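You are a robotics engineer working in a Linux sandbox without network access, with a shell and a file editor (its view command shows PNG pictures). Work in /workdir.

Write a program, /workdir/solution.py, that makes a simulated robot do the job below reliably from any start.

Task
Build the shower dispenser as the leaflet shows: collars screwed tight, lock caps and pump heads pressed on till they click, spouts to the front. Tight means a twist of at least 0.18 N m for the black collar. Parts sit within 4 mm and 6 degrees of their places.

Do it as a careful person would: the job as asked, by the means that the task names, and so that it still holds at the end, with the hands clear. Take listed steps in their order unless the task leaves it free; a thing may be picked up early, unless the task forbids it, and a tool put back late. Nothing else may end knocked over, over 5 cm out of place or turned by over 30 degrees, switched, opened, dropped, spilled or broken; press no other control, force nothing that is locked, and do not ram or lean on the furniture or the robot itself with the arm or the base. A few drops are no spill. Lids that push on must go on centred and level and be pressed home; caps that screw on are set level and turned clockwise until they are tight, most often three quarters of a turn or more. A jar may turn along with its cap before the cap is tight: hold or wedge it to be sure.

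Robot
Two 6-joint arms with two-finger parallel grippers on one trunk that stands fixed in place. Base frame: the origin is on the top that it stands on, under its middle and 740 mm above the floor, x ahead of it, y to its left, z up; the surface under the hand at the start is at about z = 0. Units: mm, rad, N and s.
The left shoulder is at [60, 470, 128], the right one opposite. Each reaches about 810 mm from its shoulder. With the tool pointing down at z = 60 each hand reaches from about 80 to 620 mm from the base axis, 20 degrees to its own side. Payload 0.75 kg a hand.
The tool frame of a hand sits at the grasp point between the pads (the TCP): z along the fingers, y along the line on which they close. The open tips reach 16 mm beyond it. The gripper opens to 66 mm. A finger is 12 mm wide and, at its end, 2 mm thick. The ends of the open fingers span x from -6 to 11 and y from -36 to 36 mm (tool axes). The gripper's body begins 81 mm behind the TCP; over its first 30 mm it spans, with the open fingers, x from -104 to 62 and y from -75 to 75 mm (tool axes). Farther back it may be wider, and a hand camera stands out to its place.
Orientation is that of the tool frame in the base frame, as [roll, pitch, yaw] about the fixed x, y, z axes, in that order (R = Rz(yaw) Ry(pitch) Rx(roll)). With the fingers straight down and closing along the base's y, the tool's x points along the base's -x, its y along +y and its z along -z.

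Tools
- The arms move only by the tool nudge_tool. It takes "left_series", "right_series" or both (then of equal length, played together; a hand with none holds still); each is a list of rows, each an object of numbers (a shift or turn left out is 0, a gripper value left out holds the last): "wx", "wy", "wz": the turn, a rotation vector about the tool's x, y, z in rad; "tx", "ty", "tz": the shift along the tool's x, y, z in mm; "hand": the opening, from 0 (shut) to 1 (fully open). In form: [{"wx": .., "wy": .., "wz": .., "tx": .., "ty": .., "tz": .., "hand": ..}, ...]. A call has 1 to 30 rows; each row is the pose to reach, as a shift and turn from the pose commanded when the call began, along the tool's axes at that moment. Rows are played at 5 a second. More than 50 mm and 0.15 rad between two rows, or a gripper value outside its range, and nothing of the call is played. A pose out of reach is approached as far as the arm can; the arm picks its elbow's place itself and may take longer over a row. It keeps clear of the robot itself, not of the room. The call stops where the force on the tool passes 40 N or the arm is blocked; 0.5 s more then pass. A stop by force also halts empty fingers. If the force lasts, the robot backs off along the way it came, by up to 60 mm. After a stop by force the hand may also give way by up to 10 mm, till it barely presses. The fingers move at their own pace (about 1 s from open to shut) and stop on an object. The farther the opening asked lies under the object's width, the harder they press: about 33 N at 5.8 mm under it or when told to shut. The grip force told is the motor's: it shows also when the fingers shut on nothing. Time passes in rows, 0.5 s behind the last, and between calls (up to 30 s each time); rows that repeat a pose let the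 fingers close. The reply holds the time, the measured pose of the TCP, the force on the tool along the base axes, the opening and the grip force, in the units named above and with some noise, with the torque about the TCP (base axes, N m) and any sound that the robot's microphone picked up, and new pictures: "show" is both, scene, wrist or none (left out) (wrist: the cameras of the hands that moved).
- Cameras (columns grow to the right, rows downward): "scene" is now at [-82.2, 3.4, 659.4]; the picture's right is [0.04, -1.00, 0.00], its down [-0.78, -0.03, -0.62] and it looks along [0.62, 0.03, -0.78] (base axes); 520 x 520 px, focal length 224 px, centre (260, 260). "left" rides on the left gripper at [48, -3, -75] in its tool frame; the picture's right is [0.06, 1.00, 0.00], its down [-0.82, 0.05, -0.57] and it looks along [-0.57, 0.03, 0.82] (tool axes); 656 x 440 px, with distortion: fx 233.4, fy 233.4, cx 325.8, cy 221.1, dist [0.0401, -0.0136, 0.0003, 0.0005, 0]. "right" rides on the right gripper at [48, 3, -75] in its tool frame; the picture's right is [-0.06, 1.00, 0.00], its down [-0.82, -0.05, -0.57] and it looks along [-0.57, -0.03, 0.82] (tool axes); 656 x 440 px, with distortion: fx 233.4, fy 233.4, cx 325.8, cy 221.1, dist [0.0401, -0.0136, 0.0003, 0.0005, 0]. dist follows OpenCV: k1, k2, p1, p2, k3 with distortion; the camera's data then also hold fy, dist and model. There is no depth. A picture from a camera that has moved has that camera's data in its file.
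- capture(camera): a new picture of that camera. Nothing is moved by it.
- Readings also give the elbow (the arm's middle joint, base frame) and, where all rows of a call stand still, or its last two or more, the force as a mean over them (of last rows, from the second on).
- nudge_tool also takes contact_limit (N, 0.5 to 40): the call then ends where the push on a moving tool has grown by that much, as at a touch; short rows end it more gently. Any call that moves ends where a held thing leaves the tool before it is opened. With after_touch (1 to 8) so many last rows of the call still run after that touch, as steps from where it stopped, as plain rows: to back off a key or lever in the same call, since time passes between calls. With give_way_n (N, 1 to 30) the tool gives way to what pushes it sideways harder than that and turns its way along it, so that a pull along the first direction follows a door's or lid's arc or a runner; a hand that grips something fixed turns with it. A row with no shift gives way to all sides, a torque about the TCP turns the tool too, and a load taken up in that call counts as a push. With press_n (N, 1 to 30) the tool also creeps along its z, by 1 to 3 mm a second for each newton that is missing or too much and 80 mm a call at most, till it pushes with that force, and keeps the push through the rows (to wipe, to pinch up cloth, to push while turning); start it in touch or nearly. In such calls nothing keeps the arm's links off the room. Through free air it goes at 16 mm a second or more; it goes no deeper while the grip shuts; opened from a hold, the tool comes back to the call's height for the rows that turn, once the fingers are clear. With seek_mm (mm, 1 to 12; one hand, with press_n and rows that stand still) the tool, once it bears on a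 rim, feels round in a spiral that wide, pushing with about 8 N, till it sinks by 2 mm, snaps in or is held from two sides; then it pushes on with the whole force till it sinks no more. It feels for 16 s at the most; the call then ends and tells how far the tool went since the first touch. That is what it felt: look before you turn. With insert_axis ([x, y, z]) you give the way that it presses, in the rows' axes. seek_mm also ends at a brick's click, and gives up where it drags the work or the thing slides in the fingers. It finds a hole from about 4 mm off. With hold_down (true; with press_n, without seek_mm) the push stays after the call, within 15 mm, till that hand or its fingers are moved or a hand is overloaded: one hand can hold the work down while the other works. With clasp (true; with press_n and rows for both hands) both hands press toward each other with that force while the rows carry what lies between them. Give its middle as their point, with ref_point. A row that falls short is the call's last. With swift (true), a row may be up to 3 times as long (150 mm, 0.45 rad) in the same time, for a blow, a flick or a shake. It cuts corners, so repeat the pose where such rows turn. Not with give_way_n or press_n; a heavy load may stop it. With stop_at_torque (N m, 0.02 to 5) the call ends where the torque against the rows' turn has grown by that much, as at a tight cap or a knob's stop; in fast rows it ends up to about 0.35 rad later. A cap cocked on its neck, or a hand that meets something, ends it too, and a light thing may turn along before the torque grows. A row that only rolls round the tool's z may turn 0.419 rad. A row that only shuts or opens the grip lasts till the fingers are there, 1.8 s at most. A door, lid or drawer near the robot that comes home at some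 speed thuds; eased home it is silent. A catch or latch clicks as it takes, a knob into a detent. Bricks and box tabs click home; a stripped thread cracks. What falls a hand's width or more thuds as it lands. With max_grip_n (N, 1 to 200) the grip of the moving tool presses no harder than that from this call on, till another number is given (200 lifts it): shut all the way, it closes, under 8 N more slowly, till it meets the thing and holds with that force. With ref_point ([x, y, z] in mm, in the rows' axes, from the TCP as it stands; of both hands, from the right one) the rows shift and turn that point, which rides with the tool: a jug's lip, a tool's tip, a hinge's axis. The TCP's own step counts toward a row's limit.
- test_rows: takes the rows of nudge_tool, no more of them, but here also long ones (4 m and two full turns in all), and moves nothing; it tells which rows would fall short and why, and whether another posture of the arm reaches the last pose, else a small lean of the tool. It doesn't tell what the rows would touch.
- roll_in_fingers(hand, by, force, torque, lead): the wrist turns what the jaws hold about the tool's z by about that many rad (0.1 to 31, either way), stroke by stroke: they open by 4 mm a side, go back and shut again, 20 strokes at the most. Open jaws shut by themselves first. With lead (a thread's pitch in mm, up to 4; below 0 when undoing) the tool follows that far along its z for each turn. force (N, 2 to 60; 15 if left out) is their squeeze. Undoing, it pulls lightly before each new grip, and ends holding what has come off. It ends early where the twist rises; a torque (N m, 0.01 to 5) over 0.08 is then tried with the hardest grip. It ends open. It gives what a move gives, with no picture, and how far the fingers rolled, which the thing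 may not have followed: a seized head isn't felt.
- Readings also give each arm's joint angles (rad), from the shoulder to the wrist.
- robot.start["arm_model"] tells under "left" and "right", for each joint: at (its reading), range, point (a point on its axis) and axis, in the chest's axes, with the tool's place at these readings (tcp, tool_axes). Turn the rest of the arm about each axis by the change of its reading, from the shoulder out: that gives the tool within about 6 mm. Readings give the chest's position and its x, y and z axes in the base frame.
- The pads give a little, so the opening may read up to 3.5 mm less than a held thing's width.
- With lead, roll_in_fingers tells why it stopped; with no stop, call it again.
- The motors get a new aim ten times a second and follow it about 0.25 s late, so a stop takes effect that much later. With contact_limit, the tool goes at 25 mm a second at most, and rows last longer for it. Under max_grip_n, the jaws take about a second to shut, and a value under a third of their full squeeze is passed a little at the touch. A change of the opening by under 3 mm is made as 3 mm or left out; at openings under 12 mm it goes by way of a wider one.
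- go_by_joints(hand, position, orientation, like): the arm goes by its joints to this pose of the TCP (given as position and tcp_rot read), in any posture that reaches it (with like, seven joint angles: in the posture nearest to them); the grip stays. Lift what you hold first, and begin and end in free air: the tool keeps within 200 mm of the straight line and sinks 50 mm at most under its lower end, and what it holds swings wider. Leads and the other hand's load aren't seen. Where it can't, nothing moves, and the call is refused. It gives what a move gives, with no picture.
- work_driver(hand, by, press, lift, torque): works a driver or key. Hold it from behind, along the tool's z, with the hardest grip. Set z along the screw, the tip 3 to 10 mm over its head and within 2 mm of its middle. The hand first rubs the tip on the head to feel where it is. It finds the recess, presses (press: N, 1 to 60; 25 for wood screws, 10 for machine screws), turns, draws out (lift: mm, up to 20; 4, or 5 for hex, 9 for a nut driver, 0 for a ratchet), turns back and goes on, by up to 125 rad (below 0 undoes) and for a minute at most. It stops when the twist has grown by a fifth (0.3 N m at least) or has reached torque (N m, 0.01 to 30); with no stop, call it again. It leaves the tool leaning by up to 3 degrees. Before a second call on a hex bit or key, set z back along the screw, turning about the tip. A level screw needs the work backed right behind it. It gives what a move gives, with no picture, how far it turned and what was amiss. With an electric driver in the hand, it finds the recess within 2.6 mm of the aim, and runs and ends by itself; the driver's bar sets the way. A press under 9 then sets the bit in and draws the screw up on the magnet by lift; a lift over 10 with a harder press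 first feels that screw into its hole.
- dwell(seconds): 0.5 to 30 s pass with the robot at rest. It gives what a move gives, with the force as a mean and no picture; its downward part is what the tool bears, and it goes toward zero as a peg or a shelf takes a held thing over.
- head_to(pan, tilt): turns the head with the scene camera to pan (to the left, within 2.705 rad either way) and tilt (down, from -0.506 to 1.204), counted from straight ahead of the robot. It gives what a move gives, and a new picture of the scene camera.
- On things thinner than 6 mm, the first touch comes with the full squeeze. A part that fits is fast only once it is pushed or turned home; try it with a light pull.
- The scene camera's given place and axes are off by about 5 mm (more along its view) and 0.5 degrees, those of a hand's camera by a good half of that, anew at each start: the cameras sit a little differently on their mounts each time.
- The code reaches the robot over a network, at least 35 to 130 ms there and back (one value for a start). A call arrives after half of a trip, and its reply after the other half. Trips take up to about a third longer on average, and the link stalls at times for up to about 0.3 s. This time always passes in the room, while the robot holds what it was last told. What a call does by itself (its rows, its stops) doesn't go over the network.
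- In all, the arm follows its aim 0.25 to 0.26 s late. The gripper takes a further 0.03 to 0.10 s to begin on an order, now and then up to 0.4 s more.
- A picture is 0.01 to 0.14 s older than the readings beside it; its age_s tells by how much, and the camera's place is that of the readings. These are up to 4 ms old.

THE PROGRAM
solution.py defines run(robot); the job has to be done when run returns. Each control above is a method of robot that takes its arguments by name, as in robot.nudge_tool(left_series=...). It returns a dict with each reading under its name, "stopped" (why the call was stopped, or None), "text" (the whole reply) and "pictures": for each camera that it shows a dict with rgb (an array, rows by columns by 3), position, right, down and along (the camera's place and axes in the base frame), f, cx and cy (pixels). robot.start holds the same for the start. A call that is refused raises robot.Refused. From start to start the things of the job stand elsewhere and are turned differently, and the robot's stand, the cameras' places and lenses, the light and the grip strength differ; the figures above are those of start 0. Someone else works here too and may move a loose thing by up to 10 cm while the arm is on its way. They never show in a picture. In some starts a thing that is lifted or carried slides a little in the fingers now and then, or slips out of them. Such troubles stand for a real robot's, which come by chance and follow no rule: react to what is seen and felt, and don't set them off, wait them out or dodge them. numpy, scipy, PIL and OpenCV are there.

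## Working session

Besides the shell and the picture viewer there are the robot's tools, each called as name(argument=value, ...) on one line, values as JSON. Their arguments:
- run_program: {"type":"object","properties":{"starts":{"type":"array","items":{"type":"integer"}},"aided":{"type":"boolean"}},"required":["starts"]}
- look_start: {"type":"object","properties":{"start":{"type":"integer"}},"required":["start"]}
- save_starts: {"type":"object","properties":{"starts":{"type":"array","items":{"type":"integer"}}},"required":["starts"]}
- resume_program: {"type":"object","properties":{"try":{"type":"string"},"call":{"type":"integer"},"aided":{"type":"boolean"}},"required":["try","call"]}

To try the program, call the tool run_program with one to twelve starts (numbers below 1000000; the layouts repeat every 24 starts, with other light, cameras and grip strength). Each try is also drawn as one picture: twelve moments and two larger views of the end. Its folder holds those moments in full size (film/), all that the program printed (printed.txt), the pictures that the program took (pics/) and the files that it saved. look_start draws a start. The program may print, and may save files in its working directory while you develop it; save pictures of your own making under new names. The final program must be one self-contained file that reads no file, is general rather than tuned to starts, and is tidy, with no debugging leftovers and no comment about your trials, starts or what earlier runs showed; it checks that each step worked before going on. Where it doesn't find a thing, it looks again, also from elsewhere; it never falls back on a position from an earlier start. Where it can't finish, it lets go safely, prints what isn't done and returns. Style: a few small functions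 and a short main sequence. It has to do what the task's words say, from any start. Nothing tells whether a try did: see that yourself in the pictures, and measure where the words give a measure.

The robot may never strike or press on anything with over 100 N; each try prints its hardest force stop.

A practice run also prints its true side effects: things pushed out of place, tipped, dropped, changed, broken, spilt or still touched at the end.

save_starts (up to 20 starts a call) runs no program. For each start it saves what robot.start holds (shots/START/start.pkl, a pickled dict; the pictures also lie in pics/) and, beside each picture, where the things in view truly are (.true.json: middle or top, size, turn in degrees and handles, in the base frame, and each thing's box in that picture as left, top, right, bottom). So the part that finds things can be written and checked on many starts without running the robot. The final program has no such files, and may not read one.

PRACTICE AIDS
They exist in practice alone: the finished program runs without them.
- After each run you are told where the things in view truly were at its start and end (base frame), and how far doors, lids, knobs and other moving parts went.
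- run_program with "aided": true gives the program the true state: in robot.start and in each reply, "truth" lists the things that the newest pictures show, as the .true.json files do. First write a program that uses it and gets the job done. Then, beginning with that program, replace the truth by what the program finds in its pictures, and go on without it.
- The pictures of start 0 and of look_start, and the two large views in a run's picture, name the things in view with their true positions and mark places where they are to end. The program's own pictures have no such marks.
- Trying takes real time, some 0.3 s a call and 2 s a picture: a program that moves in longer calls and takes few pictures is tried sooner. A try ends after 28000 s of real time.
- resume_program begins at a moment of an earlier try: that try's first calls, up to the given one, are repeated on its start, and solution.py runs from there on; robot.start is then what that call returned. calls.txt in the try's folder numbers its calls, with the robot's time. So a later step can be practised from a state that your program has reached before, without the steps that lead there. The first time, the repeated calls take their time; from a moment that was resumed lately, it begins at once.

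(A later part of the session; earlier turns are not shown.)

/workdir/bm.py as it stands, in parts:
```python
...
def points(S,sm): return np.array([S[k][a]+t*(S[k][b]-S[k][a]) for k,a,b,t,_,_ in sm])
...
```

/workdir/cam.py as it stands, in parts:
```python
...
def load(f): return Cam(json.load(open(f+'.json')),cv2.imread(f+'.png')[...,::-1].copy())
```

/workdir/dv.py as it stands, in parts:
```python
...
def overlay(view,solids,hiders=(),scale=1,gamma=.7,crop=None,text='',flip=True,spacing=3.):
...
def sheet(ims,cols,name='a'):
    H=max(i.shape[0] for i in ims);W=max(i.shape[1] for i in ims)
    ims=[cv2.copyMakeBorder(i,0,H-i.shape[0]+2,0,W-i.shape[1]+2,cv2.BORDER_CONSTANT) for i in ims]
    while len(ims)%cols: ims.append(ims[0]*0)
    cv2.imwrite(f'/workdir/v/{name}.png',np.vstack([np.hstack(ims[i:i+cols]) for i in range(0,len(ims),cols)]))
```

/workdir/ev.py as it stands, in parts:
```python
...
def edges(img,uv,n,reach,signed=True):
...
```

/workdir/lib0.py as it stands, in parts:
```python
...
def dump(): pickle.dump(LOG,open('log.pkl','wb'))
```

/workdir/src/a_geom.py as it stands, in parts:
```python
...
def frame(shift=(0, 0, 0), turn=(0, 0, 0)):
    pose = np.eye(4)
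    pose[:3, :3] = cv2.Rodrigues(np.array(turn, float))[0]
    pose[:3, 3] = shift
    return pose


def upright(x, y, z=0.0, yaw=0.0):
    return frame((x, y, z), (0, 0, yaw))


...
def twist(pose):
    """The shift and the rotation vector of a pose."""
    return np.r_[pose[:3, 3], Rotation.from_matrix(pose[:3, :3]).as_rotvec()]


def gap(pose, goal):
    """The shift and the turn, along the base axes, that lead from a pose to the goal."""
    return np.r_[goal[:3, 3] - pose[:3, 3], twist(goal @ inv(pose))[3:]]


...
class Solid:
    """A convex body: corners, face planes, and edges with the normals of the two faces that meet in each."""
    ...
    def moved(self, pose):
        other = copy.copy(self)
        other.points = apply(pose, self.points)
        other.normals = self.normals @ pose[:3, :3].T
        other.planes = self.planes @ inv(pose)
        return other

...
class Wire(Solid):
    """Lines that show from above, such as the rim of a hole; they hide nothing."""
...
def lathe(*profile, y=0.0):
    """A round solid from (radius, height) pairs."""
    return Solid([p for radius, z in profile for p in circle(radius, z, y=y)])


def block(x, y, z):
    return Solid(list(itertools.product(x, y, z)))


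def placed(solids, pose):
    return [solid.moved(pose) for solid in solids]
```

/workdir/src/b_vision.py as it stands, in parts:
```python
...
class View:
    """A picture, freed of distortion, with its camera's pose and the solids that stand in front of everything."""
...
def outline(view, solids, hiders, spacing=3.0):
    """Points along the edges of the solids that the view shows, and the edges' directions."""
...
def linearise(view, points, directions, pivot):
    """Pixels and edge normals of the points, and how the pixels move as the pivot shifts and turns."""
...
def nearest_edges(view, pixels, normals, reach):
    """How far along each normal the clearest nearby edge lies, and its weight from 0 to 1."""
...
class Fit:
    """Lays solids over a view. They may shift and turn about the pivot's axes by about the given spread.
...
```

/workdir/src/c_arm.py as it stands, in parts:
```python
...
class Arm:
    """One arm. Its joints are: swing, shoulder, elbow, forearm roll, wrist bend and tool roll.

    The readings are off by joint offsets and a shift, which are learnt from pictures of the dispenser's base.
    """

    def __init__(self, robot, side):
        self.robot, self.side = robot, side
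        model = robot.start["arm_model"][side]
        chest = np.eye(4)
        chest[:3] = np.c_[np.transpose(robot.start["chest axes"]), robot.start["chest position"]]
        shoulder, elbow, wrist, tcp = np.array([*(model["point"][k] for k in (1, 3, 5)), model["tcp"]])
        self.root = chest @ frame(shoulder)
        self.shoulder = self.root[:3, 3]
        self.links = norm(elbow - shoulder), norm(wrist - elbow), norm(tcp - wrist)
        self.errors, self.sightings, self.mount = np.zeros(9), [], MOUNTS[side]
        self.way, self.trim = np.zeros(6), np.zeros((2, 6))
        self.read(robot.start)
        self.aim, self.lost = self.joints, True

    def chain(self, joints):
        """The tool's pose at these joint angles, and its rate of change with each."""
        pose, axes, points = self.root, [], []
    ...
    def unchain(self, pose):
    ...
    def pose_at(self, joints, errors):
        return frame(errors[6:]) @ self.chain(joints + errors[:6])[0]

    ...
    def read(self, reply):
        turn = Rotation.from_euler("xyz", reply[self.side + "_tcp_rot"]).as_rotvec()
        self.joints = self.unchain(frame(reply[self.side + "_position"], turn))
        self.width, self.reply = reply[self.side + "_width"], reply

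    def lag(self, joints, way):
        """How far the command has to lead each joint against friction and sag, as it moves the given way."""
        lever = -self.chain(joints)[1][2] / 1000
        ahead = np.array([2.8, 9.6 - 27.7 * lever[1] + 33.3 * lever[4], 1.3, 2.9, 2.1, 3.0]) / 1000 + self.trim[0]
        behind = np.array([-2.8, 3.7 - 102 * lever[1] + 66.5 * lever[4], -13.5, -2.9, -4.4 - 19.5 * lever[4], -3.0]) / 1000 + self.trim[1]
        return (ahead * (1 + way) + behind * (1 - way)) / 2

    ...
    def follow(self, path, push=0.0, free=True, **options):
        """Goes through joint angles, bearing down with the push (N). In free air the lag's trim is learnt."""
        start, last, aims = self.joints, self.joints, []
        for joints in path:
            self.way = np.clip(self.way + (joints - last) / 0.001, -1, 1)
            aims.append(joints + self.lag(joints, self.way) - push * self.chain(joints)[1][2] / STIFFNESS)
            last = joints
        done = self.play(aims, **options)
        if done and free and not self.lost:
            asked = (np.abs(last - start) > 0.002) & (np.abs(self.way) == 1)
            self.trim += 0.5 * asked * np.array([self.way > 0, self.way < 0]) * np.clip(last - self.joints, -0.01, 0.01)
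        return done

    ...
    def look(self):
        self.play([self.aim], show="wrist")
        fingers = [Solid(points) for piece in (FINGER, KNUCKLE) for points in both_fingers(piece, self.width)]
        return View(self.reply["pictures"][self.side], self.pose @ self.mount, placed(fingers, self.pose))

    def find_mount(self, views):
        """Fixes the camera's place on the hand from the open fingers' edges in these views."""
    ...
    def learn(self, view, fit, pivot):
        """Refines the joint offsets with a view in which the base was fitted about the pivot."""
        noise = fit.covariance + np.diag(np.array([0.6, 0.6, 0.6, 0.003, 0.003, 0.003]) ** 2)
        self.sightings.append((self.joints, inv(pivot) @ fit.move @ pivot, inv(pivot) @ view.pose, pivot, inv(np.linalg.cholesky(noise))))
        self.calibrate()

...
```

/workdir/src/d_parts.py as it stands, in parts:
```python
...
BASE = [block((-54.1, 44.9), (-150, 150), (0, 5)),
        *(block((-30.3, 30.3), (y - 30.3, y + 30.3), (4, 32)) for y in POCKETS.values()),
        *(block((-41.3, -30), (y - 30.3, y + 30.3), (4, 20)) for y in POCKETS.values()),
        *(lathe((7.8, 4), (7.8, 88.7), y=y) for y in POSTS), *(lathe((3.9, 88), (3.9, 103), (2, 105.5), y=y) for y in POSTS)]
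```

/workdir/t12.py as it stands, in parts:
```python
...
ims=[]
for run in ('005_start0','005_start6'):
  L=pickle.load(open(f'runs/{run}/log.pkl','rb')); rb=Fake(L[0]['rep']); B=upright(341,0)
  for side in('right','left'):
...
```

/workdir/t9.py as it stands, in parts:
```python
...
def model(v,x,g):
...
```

```bash
cd /workdir && head -16 runs/008_start4/calls.txt | cut -c1-100; cat > t13.py <<'E'
from dv import *
D=pickle.load(open('runs/008_start22/dev.pkl','rb'))
M=D['moves']
np.set_printoptions(precision=1,floatmode='fixed',sign=' ')
f=lambda a:' '.join('%6.1f'%x for x in a*1000)
for m in M:
    if 57<m['n']<83 or 130<m['n']<143: print(m['n'],m['who'][:4],'ask',f((m['want']-m['q0']).clip(-.099,.099)),'| miss',f(m['want']-m['q']),'| lag',f(m['aim']-m['q']))
E
python3 t13.py
```

```text
1 0.8 s go_by_joints
2 2.5 s nudge_tool
3 3.3 s go_by_joints
4 6.1 s nudge_tool
5 7.4 s head_to
6 9.2 s head_to
7 10.7 s head_to
8 16.3 s nudge_tool
9 17.1 s nudge_tool
10 20.5 s nudge_tool
11 21.2 s nudge_tool
12 27.2 s nudge_tool
13 28.0 s nudge_tool
14 32.0 s nudge_tool
15 32.8 s nudge_tool
16 37.6 s nudge_tool
59 move ask   -0.0  -85.1  -99.0    0.1   99.0   -0.3 | miss   -3.3    4.3    1.9    3.2   -1.1   -5.2 | lag   -1.0  -28.3  -15.2    0.7    4.6   -4.0
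60 move ask  -29.9  -99.0   99.0    4.0   38.7  -17.3 | miss    2.3   -3.6   -0.2   -0.4   -0.9    3.8 | lag   -1.3  -24.4    4.2   -0.6    4.2    3.9
61 move ask    2.3   99.0   99.0   -0.4  -99.0   99.0 | miss   -0.9    0.3    0.3   -0.1    0.8    9.9 | lag    1.5    1.5    4.6   -0.9   -5.2   11.3
62 sett ask    0.0    0.0    0.0   -1.3    1.4   11.4 | miss   -3.4    0.8   -2.4    1.9    1.0   -6.7 | lag   -1.4    2.1    2.1   -0.2    2.4   -0.4
63 sett ask   -4.3    0.0    0.0    3.1   -2.9   -8.3 | miss   -2.1   -2.0   -0.3    1.7   -3.2   -5.3 | lag   -4.6   -0.7    4.1    1.3   -8.8   -3.4
64 sett ask    0.0    0.0    0.0   -0.9   -4.6   -1.7 | miss    2.8   -3.6   -0.5    1.1   -2.0   -1.0 | lag   -0.7   -2.3    4.0    0.2   -9.3   -1.7
65 sett ask    0.0   -6.6    0.0    4.6   -1.8   -5.9 | miss    2.2   -4.4   -1.8    1.8    6.6   -2.1 | lag   -1.4  -26.9    2.6    2.3   -1.6   -2.8
67 move ask    3.1   -2.0   -5.0    1.0   11.1  -99.0 | miss   -1.7    7.5    7.4   -1.7   -5.3   -7.0 | lag    0.3  -17.3   -8.7   -0.4   -0.7   -8.8
68 sett ask    0.0    7.3    7.5   -3.8   -5.2   -4.2 | miss   -1.9    0.8   -1.9   -0.0    4.5    2.9 | lag   -0.8    2.1    2.6   -2.6   -3.7   -2.4
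69 sett ask   -3.6    0.0    0.0    2.1    1.3    0.0 | miss   -1.3   -1.1   -3.2    2.1    2.6   -0.7 | lag   -4.9    0.6    0.4    3.5    2.0   -4.5
70 sett ask    0.0    0.0   -5.1    0.5    5.8    1.6 | miss    1.2   -4.9    2.5   -3.3    3.1   -2.2 | lag   -3.0   -3.2   -9.9   -0.9    5.0   -0.6
71 sett ask    0.0   -3.2    0.0   -1.8    6.9   -4.2 | miss    2.4    2.4    1.2    2.0    0.2   -1.9 | lag   -1.8  -22.4  -10.0   -0.2    3.7   -5.8
73 move ask  -27.2  -99.0   99.0   54.0  -99.0  -68.9 | miss   -0.6   -6.7    0.2   -1.2    5.9    4.1 | lag   -4.3  -21.0    3.7    1.2   -2.0   -0.6
74 sett ask    0.0   -6.6    0.0   -2.4    6.1    5.8 | miss   -2.7    1.3   -5.5   12.5    6.6  -17.4 | lag   -6.3  -16.4   -1.9    9.9   10.2  -14.4
75 sett ask    0.0    0.0   -5.0    7.6    6.1  -10.8 | miss    1.4    4.9   -4.5    3.3   -2.5   -6.1 | lag   -2.2  -12.2  -15.7    5.2    4.4   -8.8
76 sett ask    0.0    6.1   -4.8    5.9   -2.4   -9.5 | miss   -5.5   -2.6   -0.6   14.6    2.3  -21.7 | lag   -9.1    3.2  -14.0   18.1   -2.6  -27.4
78 move ask   22.7   99.0  -99.0  -34.4   99.0   42.3 | miss   -2.8    2.8    0.7   -2.3   -0.2   -0.2 | lag   -1.7    3.3  -13.0    0.1    5.5   -2.3
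79 sett ask    0.0    0.0    0.0   -5.5    1.5    4.0 | miss    0.1   -1.2    1.0   -5.4    0.8    4.0 | lag   -0.2    0.6  -12.4   -4.2    6.3    1.9
80 sett ask    0.0    0.0    0.0   -5.3    2.1    3.9 | miss    0.2   -2.2    1.4   -0.9    2.0    2.2 | lag   -0.1   -0.4  -11.9   -2.4    7.6    2.1
81 sett ask    0.0    0.0    0.0   -0.7    3.9    2.0 | miss   -0.8    0.0    1.1    0.4    2.8    0.7 | lag   -1.1    1.9  -12.3   -1.6    9.4    1.6
82 sett ask    0.0    0.0    3.9   -0.6   -1.7    1.9 | miss   -0.4   -1.8   -2.5    1.8   -1.4    0.5 | lag   -0.7    0.0    1.1   -0.1   -1.7    1.5
132 move ask   -0.4   -2.5    0.9    1.5   -0.0   99.0 | miss   -7.2    1.6    0.6   -7.8    1.0   25.6 | lag   -6.5  -34.5   -1.3   -7.5    0.9   26.1
133 sett ask   -7.1    0.0    0.0   -7.8    2.8   25.7 | miss   -6.6    0.4   -0.2   -4.4   -4.5    1.0 | lag   -9.8  -34.9   -2.2   -4.0   -2.0    6.4
134 sett ask   -6.6    0.0    0.0   -4.4   -4.8    0.9 | miss   -5.6   -0.4    1.0   -4.3   -5.4    1.9 | lag  -12.1  -35.6   -1.0   -6.1  -10.7    7.8
135 sett ask   -5.6    0.0    0.0   -4.3   -3.9    1.9 | miss   -6.2    0.8   -1.1   -2.5   -2.4    0.3 | lag  -15.5  -34.4   -3.1   -6.4  -10.4    6.3
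136 sett ask   -6.3    0.0    0.0   -2.5   -4.0    0.3 | miss   -5.3    0.8   -1.2   -3.7   -2.2    4.0 | lag  -17.7  -34.4   -3.1   -8.9  -11.4    9.9
138 move ask   -5.1  -59.5  -63.4   -3.6   99.0  -99.0 | miss   13.9    0.3   -1.2    9.2    2.9   -3.5 | lag   -1.2  -34.9  -16.5    2.1    3.1   -8.0
139 sett ask   13.9    0.0    0.0    9.1    1.3   -3.5 | miss    1.7    1.6    1.7    1.8   -0.7    2.1 | lag    3.4  -33.5  -14.2    1.9    1.0   -4.2
140 sett ask    0.0    0.0    0.0    5.2    2.1   -1.1 | miss   -1.8    0.4    3.2    5.0    0.7   -1.0 | lag    0.8  -34.7  -12.7    6.0    2.4   -6.2
141 sett ask    0.0    0.0    6.1    1.5   -3.9    2.3 | miss   -1.9    1.9    2.1   -2.3    7.4   -6.0 | lag    0.6  -33.1    0.4    1.2   -2.9   -0.0
142 sett ask    0.0    3.9    0.0   -6.1   10.2   -2.4 | miss   -3.7   -1.9   -0.1   -0.5    2.6   -0.0 | lag   -1.1   -2.7   -0.8   -3.0    4.7   -5.2
```

```bash
cd /workdir && cat > t13.py <<'E'
from dv import *
D=pickle.load(open('runs/008_start22/dev.pkl','rb'))
class Fake:
    def __init__(s,start): s.start=start
A={s:Arm(Fake(D['start']),s) for s in('left','right')}
f=lambda a:' '.join('%6.1f'%x for x in a*1000)
def jr(r,sd):
    q=np.array(r[sd+'_joint angles'])[[0,1,3,4,5,6]];s=-1 if sd=='left' else 1
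    return q*[s,1,1,s,1,s]+[0,.1958,-.1958,0,0,0]
R=[]
for i,(nm,kw,r) in enumerate(D['calls']):
    for sd in A:
        A[sd].read(r); R.append((A[sd].joints-jr(r,sd)))
R=np.array(R);print(f(R.mean(0)),f(R.std(0)))
print('idle arm')
for nm,kw,r in D['calls'][20:28]: A['right'].read(r);print(f(A['right'].joints),'|',f(jr(r,'right')),r['right_position'],r['right_tcp_rot'])
print('stuck')
for nm,kw,r in D['calls'][130:138]: A['right'].read(r);print(f(A['right'].joints),'|',f(jr(r,'right')),r['right_position'],r['right_force'],len(kw['right_series']))
print(D['calls'][133][2]['text'][-700:])
E
python3 t13.py
```

```text
   0.0    0.6   -0.9   -0.1   -0.3    0.3    0.9    1.0    1.0    1.0    1.0    1.3
idle arm
-156.1 -129.2 1608.6    0.4 1662.2   -4.0 | -157.0 -129.2 1610.2    0.0 1662.0   -5.0 [316.2, -510.1, 258.8] [-3.142, 0.0, 2.99]
-156.8 -130.5 1610.0    0.4 1660.1   -4.8 | -157.0 -130.2 1610.2    0.0 1662.0   -5.0 [316.2, -510.3, 258.7] [-3.142, 0.002, 2.99]
-156.8 -130.5 1610.0    0.4 1660.1   -4.8 | -157.0 -130.2 1610.2    0.0 1662.0   -5.0 [316.2, -510.3, 258.7] [-3.142, 0.002, 2.99]
-156.9 -130.8 1610.3    0.4 1660.1   -4.9 | -157.0 -130.2 1610.2    0.0 1662.0   -5.0 [316.1, -510.3, 258.7] [-3.142, 0.002, 2.99]
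-156.9 -130.8 1609.9    0.4 1660.4   -4.9 | -157.0 -130.2 1610.2    0.0 1662.0   -5.0 [316.1, -510.3, 258.8] [-3.142, 0.002, 2.99]
-156.9 -130.8 1609.9    0.4 1660.4   -4.9 | -157.0 -130.2 1610.2    0.0 1662.0   -5.0 [316.1, -510.3, 258.8] [-3.142, 0.002, 2.99]
-156.9 -130.8 1609.9    0.4 1660.4   -4.9 | -157.0 -130.2 1610.2    0.0 1662.0   -5.0 [316.1, -510.3, 258.8] [-3.142, 0.002, 2.99]
-156.9 -131.0 1609.8    0.4 1660.8   -4.9 | -157.0 -130.2 1610.2    0.0 1662.0   -5.0 [316.0, -510.3, 258.9] [-3.142, 0.002, 2.99]
stuck
 629.9  399.4 1730.9   58.3 1042.8  985.7 |  630.0  399.8 1731.2   59.0 1044.0  984.0 [350.6, -245.5, 51.0] [-4.2, -3.2, 2.3] 1
 636.6  395.3 1731.2   67.6 1041.8 2502.4 |  637.0  394.8 1731.2   68.0 1040.0 2501.0 [348.5, -242.0, 52.5] [3.4, 7.8, -2.3] 20
 636.1  394.9 1731.4   64.2 1049.1 2527.1 |  637.0  394.8 1733.2   65.0 1047.0 2525.0 [347.7, -243.5, 52.6] [0.5, 2.5, -2.6] 3
 635.1  395.3 1730.5   64.1 1049.8 2526.1 |  635.0  394.8 1733.2   65.0 1047.0 2524.0 [348.1, -243.7, 52.7] [1.3, 6.2, -1.9] 3
 635.7  394.5 1731.6   62.2 1048.3 2527.7 |  635.0  394.8 1733.2   63.0 1045.0 2525.0 [348.1, -243.8, 52.7] [0.2, 6.7, -2.5] 3
 634.8  393.7 1732.8   63.5 1046.4 2524.0 |  635.0  392.8 1733.2   63.0 1045.0 2524.0 [348.2, -243.9, 52.7] [-1.1, 6.2, -2.2] 3
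 634.6  393.3 1732.9   63.5 1046.7 2523.8 |  635.0  392.8 1733.2   63.0 1045.0 2522.0 [348.2, -244.0, 52.8] [-2.9, 5.7, -2.9] 1
 615.6  333.5 1670.7   50.6 1165.3  988.0 |  616.0  333.8 1670.2   52.0 1166.0  986.0 [354.1, -250.4, 91.4] [-1.2, 0.0, -6.8] 20
0.021, -2.983]
left_force: [-0.6, -0.4, -0.3]
left_ft_torque: [0.0, -0.01, -0.03]
left_width: 66.0
left_grip_force: 0.0
left_joint angles: [-0.148, -0.323, 0.0, 1.808, -0.019, 1.679, 0.007]
left_elbow: [21.9, 464.1, 430.8]
right_position: [348.1, -243.7, 52.7]
right_tcp_rot: [-3.077, -0.003, 1.218]
right_force: [1.3, 6.2, -1.9]
right_ft_torque: [-0.17, 0.1, 0.18]
right_width: 64.9
right_grip_force: 0.0
right_joint angles: [0.635, 0.199, 0.0, 1.929, 0.065, 1.047, 2.524]
right_elbow: [155.0, -400.0, 410.1]
right joints allow a turn about the tool's z of: [0.524, -5.585]
chest position: [-0.2, 0.0, 127.9]
chest axes: [[1.0, 0.0, 0.0], [0.0, 1.0, 0.0], [0.0, 0.0, 1.0]]
head pan, tilt: [0.0, 1.0]
```

```bash
cd /workdir && python3 - <<'E'
s=open('src/c_arm.py').read()
s=s.replace('''        self.way, self.trim = np.zeros(6), np.zeros((2, 6))
''','''        self.way, self.trim = np.zeros(6), np.zeros((2, 6))
        tool = frame(tcp, Rotation.from_matrix(np.transpose(model["tool_axes"])).as_rotvec())
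        joints = self.unchain(chest @ tool)
        self.signs = np.sign((np.delete(model["axis"], 2, 0) @ chest[:3, :3].T * self.chain(joints)[1][3:].T).sum(1))
        self.zeros = joints - self.signs * np.delete(model["at"], 2)
''')
s=s.replace('''        turn = Rotation.from_euler("xyz", reply[self.side + "_tcp_rot"]).as_rotvec()
        self.joints = self.unchain(frame(reply[self.side + "_position"], turn))
''','''        """Takes in a reply. The joint readings are coarse, so they are refined with the pose reading."""
        joints = self.zeros + self.signs * np.delete(reply[self.side + "_joint angles"], 2)
        pose, rates = self.chain(joints)
        told = frame(reply[self.side + "_position"], Rotation.from_euler("xyz", reply[self.side + "_tcp_rot"]).as_rotvec())
        weighted = rates.T * np.repeat([1e-4, 1.0], 3)
        self.joints = joints + np.linalg.solve(weighted @ rates + np.eye(6), weighted @ gap(pose, told))
''')
s=s.replace('''        start, last, aims = self.joints, self.joints, []
        for joints in path:
            self.way = np.clip(self.way + (joints - last) / 0.001, -1, 1)
''','''        last, aims, self.way = self.joints, [], np.zeros(6)
        for joints in path:
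            self.way = np.clip(self.way + (joints - last) / 0.0015, -1, 1)
''')
s=s.replace('''            asked = (np.abs(last - start) > 0.002) & (np.abs(self.way) == 1)
            self.trim += 0.5 * asked * np.array([self.way > 0, self.way < 0]) * np.clip(last - self.joints, -0.01, 0.01)
''','''            driven = np.array([self.way == 1, self.way == -1])
            self.trim += driven * (0.4 * np.clip(last - self.joints, -0.005, 0.005) - 0.25 * self.trim)
''')
open('src/c_arm.py','w').write(s)
E
cat >> dv.py <<'E'
class Fake:
    def __init__(s,start): s.start=start
    def nudge_tool(s,**k): return s.rep
class Run:
    def __init__(s,name):
        s.dir=glob.glob(f'/workdir/runs/{name}')[0]; s.D=pickle.load(open(s.dir+'/dev.pkl','rb')); s.P={}; s.rep={}
        for c in('left','right','scene'):
            fs=sorted(glob.glob(f'{s.dir}/pics/*_{c}.png'),key=lambda f:int(os.path.basename(f).split('_')[0]))
            rs=[r for r in [s.D['start']]+[x[2] for x in s.D['calls']] if c in r['pictures']]
            if len(fs)!=len(rs): print('count differs',c,len(fs),len(rs))
            for f,r in zip(fs,rs): s.P[r['pictures'][c]['file']]=(f,r['pictures'][c]); s.rep[r['pictures'][c]['file']]=r
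    def picture(s,file): f,d=s.P[file]; return dict(d,rgb=cv2.imread(f)[...,::-1])
    def reply(s,file): return dict(s.rep[file],pictures={file.split('_')[1]:s.picture(file)})
    def fit(s,i):
        f=s.D['fits'][i]; mk=lambda L:[Solid(p) if t=='Solid' else Wire(p,c) for t,p,c in L]
        return View(s.picture(f['file']),f['pose'],mk(f['hiders'])),mk(f['solids']),f
    def show(s,i,**k):
        v,S,f=s.fit(i); return overlay(v,placed(S,f['move']),text='%d %s m%.2f'%(i,f['file'],f['match']),flip='scene' not in f['file'],**k)
E
cat > t14.py <<'E'
from dv import *
G=[]
def collect(start,side,reps,B,ways):
    rb=Fake(start);A=Arm(rb,side);V=[];S=placed(BASE,B)
    for r in reps[:5]: rb.rep=r;V.append(A.look())
    A.find_mount(V);Q=[]
    for ps in range(2):
      for i,r in enumerate(reps):
        rb.rep=r;v=A.look();piv=frame(A.pose[:3,3])
        f=Fit(v,S,piv,(8,8,8,.05,.05,.05) if i==0 and not ps else (5,5,5,.02,.02,.02) if not ps else (1.5,1.5,1.5,.007,.007,.007))
        if f.match>.6 and not ps:A.learn(v,f,piv)
        if ps and f.match>.6: Q.append(dict(q=A.joints,cam=inv(f.move)@v.pose,piv=piv,cov=f.covariance,way=ways[i],view=v))
    G.append((A,Q,B))
for run in ('005_start0','005_start6'):
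  L=pickle.load(open(f'runs/{run}/log.pkl','rb'))
  for side in('right','left'):
    E=[e for e in L if e['tag']=='view' and e['side']==side and e['rep'].get('pictures')]
    A=Arm(Fake(L[0]['rep']),side);W=[]
    for e in E:
        A.read(e['rep']);T=np.eye(4);T[:3,:3]=e['R'];T[:3,3]=e['p'];d=A.unchain(T)-A.joints
        W.append(np.clip((d-A.lag(A.joints,np.zeros(6)))/(A.lag(A.joints,np.ones(6))-A.lag(A.joints,np.zeros(6))),-1,1))
    collect(L[0]['rep'],side,[e['rep'] for e in E],upright(341,0),W)
for run in('008_start4','008_start22'):
    R=Run(run)
    for side in('left','right'):
        F=[f['file'] for f in R.D['fits'] if f['who'].startswith('run') and side in f['file']]
        W=[[m for m in R.D['moves'] if m['n']==int(f[:3])-1][0]['way'] for f in F]
        collect(R.D['start'],side,[R.reply(f) for f in F],R.D['B'],W)
for A,Q,B in G: A.robot=None
pickle.dump(G,open('calG.pkl','wb'))
E
python3 t14.py; cat > t15.py <<'E'
from dv import *
G=pickle.load(open('calG.pkl','rb'))
spread=np.array([0.04,0.03,0.03,0.03,0.04,0.04,12,12,5])
def res(A,Q,e,x,white=True):
    out=[]
    for o in Q:
        lev=-A.chain(o['q'])[1][2]/1e6
        q=o['q']+lev*np.r_[0,x[3],x[4],x[12],x[5],0]+o['way']*x[6:12]/1000
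        T=A.pose_at(q,e[:9])@frame(x[:3])@A.mount@frame(turn=e[9:12])
        r=twist(inv(o['piv'])@T@inv(o['cam'])@o['piv'])
        out.append(inv(np.linalg.cholesky(o['cov']+np.diag(np.array([.4]*3+[.002]*3)**2)))@r if white else r)
    return np.array(out)
for name,use,cs in(('plain',[],1e-5),('camrot',[],.004),('mount',[0,1,2],.004),('flex',[3,4,5,12],.004),('back',range(6,12),.004),('all',range(13),.004)):
    use=list(use);sp=np.r_[spread,[cs]*3]
    def un(p): x=np.zeros(13);x[use]=p[:len(use)];return x,p[len(use):].reshape(-1,12)*sp
    def f(p):
        x,E=un(p);return np.concatenate([np.r_[res(A,Q,e,x).ravel(),e/sp] for (A,Q,B),e in zip(G,E)]+[x/100])
    s=least_squares(f,np.r_[np.zeros(len(use)),np.ravel([np.r_[A.errors/spread,0,0,0] for A,Q,B in G])],loss='soft_l1',max_nfev=6)
    x,E=un(s.x);r=np.vstack([res(A,Q,e,x,False) for (A,Q,B),e in zip(G,E)])
    print(name,'%.0f'%s.cost,x[use],r.std(0)*[1,1,1,57,57,57],len(r))
E
python3 t15.py
```

```text
plain 242 [] [0.66 0.55 1.19 0.23 0.21 0.1 ] 79
camrot 215 [] [0.68 0.5  1.19 0.22 0.2  0.09] 79
mount 214 [-0.28  0.07 -0.23] [0.67 0.48 1.18 0.21 0.2  0.09] 79
flex 214 [ -0.49  15.76 -25.24   0.73] [0.68 0.5  1.19 0.21 0.2  0.09] 79
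back 213 [0.08 0.86 0.38 0.03 0.42 0.44] [0.68 0.47 1.19 0.21 0.2  0.09] 79
all 210 [ -0.3    0.07  -0.43  -3.34  15.7  -24.67   0.05   0.89   0.23   0.11   0.41   0.49   1.28] [0.67 0.45 1.19 0.21 0.19 0.09] 79
```

```bash
cd /workdir && cat > dims.py <<'E'
from dv import *
def sample(view,solids,hiders):
    """outline points as (solid, a, b, t)"""
    X,Dr=outline(view,solids,hiders,2.0); A=np.vstack([s.points[s.edges[:,0]] for s in solids]);Bp=np.vstack([s.points[s.edges[:,1]] for s in solids])
    off=np.cumsum([0]+[len(s.points) for s in solids]);E=np.vstack([s.edges+o for s,o in zip(solids,off)])
    d=Bp-A;t=(((X[:,None]-A)*d).sum(2)/(d*d).sum(1)).clip(0,1);e=norm(A+t[...,None]*d-X[:,None],axis=2).argmin(1)
    return X,Dr,E[e],t[np.arange(len(X)),e]
def fitdims(make,par,items,psig=2.,vsig=(.6,.6,.6,.003,.003,.003),osig=(3,3,1,1e-4,1e-4,.05),reaches=(3,2,2,1.5,1.5),fixed=()):
    """items: list of (view,objid,pose). returns par, per-item pose"""
    names=list(par);x0=np.array([par[k] for k in names],float);n=len(x0);ids=sorted({i for _,i,_ in items})
    sig=np.r_[[1e-4 if k in fixed else psig for k in names],np.tile(osig,len(ids)),np.tile(vsig,len(items))];x=np.zeros(len(sig))
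    pts=lambda p:np.vstack([s.points for s in make(type('o',(),dict(zip(names,p))))])
    def poses(x):
        out=[]
        for k,(v,i,T) in enumerate(items):
            d=x[n+6*ids.index(i):][:6]+x[n+6*len(ids)+6*k:][:6];out.append(T@frame(d[:3],d[3:]))
        return out
    for reach in reaches:
        p=x0+x[:n];S=make(type('o',(),dict(zip(names,p))));P0=pts(p);dP=[(pts(p+.01*e)-P0)*100 for e in np.eye(n)];Js=[];O=[];C=[]
        for k,((v,i,_),T) in enumerate(zip(items,poses(x))):
            X,Dr,E,t=sample(v,placed(S,T),[])
            if len(X)<5: continue
            px,nr,rt=linearise(v,X,Dr,T);o,c=nearest_edges(v,px,nr,reach);r6=(nr[...,None]*rt).sum(1)
            Jm=np.zeros((len(X),len(x)));Jm[:,n+6*ids.index(i):][:,:6]=r6;Jm[:,n+6*len(ids)+6*k:][:,:6]=r6
            for j in range(n): Jm[:,j]=((dP[j][E[:,0]]*(1-t[:,None])+dP[j][E[:,1]]*t[:,None])*r6[:,:3]).sum(1)
            Js.append(Jm);O.append(o);C.append(c)
        Jm=np.vstack(Js);o=np.concatenate(O);c=np.concatenate(C);d=np.zeros(len(x));sc=reach/3
        for _ in range(6):
            r=o-Jm@d;W=Jm.T*c/(1+(r/sc)**2)/(2*sc)**2;cov=inv(W@Jm+np.diag(sig**-2.));d=cov@(W@o-x/sig**2)
        x=x+d
    print(' '.join('%s=%.2f(%.2f)'%(k,a,b) for k,a,b in zip(names,x0+x[:n],np.sqrt(np.diag(cov)))),'match %.2f'%np.mean((abs(r)<.8)&(c>.25)))
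    return make(type('o',(),dict(zip(names,x0+x[:n])))),poses(x),x[n:n+6*len(ids)].reshape(-1,6),x[n+6*len(ids):].reshape(-1,6)
E
cat > t16.py <<'E'
from dims import *
G=pickle.load(open('calG.pkl','rb'));items=[]
for A,Q,B in G:
    for o in Q:
        v=o['view'];items.append((v,0,v.pose@inv(o['cam'])@B))
def make(g):
    Y=(g.pitch,0,-g.pitch)
    return [block((g.xf,g.xb),(-g.hy,g.hy),(0,g.T)),*(block((-g.pd,g.pd),(y-g.pw,y+g.pw),(4,g.pz)) for y in Y),
      *(block((g.sx,-30),(y-g.sw,y+g.sw),(4,g.sz)) for y in Y),
      *(lathe((g.pr,4),(g.pr,g.shz),y=y).moved(frame((g.px,0,0))) for y in (g.py,-g.py)),*(lathe((g.r,88),(g.r,g.z1),(g.r2,g.z2),y=y).moved(frame((g.px,0,0))) for y in (g.py,-g.py))]
par=dict(pitch=80,xf=-54.1,xb=44.9,hy=150,T=5,pd=30.3,pw=30.3,pz=32,sx=-41.3,sw=30.3,sz=20,pr=7.8,shz=88.7,py=128,px=0,r=3.9,z1=103,r2=2,z2=105.5)
S,P,o,d=fitdims(make,par,items,vsig=(2,2,2,.01,.01,.01),osig=(1e-3,)*6,fixed=('pitch',))
print(d.mean(0),d.std(0))
sheet([overlay(items[i][0],placed(S,P[i]),scale=2.4,gamma=.5,crop=(420,220),spacing=4) for i in(6,21,9,64)],2)
E
python3 t16.py
```

```text
pitch=80.00(0.00) xf=-54.98(0.02) xb=45.30(0.04) hy=150.74(0.04) T=0.27(0.05) pd=30.23(0.02) pw=30.21(0.01) pz=29.17(0.06) sx=-41.35(0.03) sw=29.88(0.03) sz=17.94(0.08) pr=7.81(0.02) shz=83.80(0.08) py=128.13(0.04) px=0.02(0.03) r=3.97(0.03) z1=100.58(0.12) r2=1.95(0.82) z2=102.45(0.67) match 0.82
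[ 0.19 -0.09  2.68  0.   -0.   -0.  ] [0.49 0.46 0.58 0.   0.   0.  ]
```

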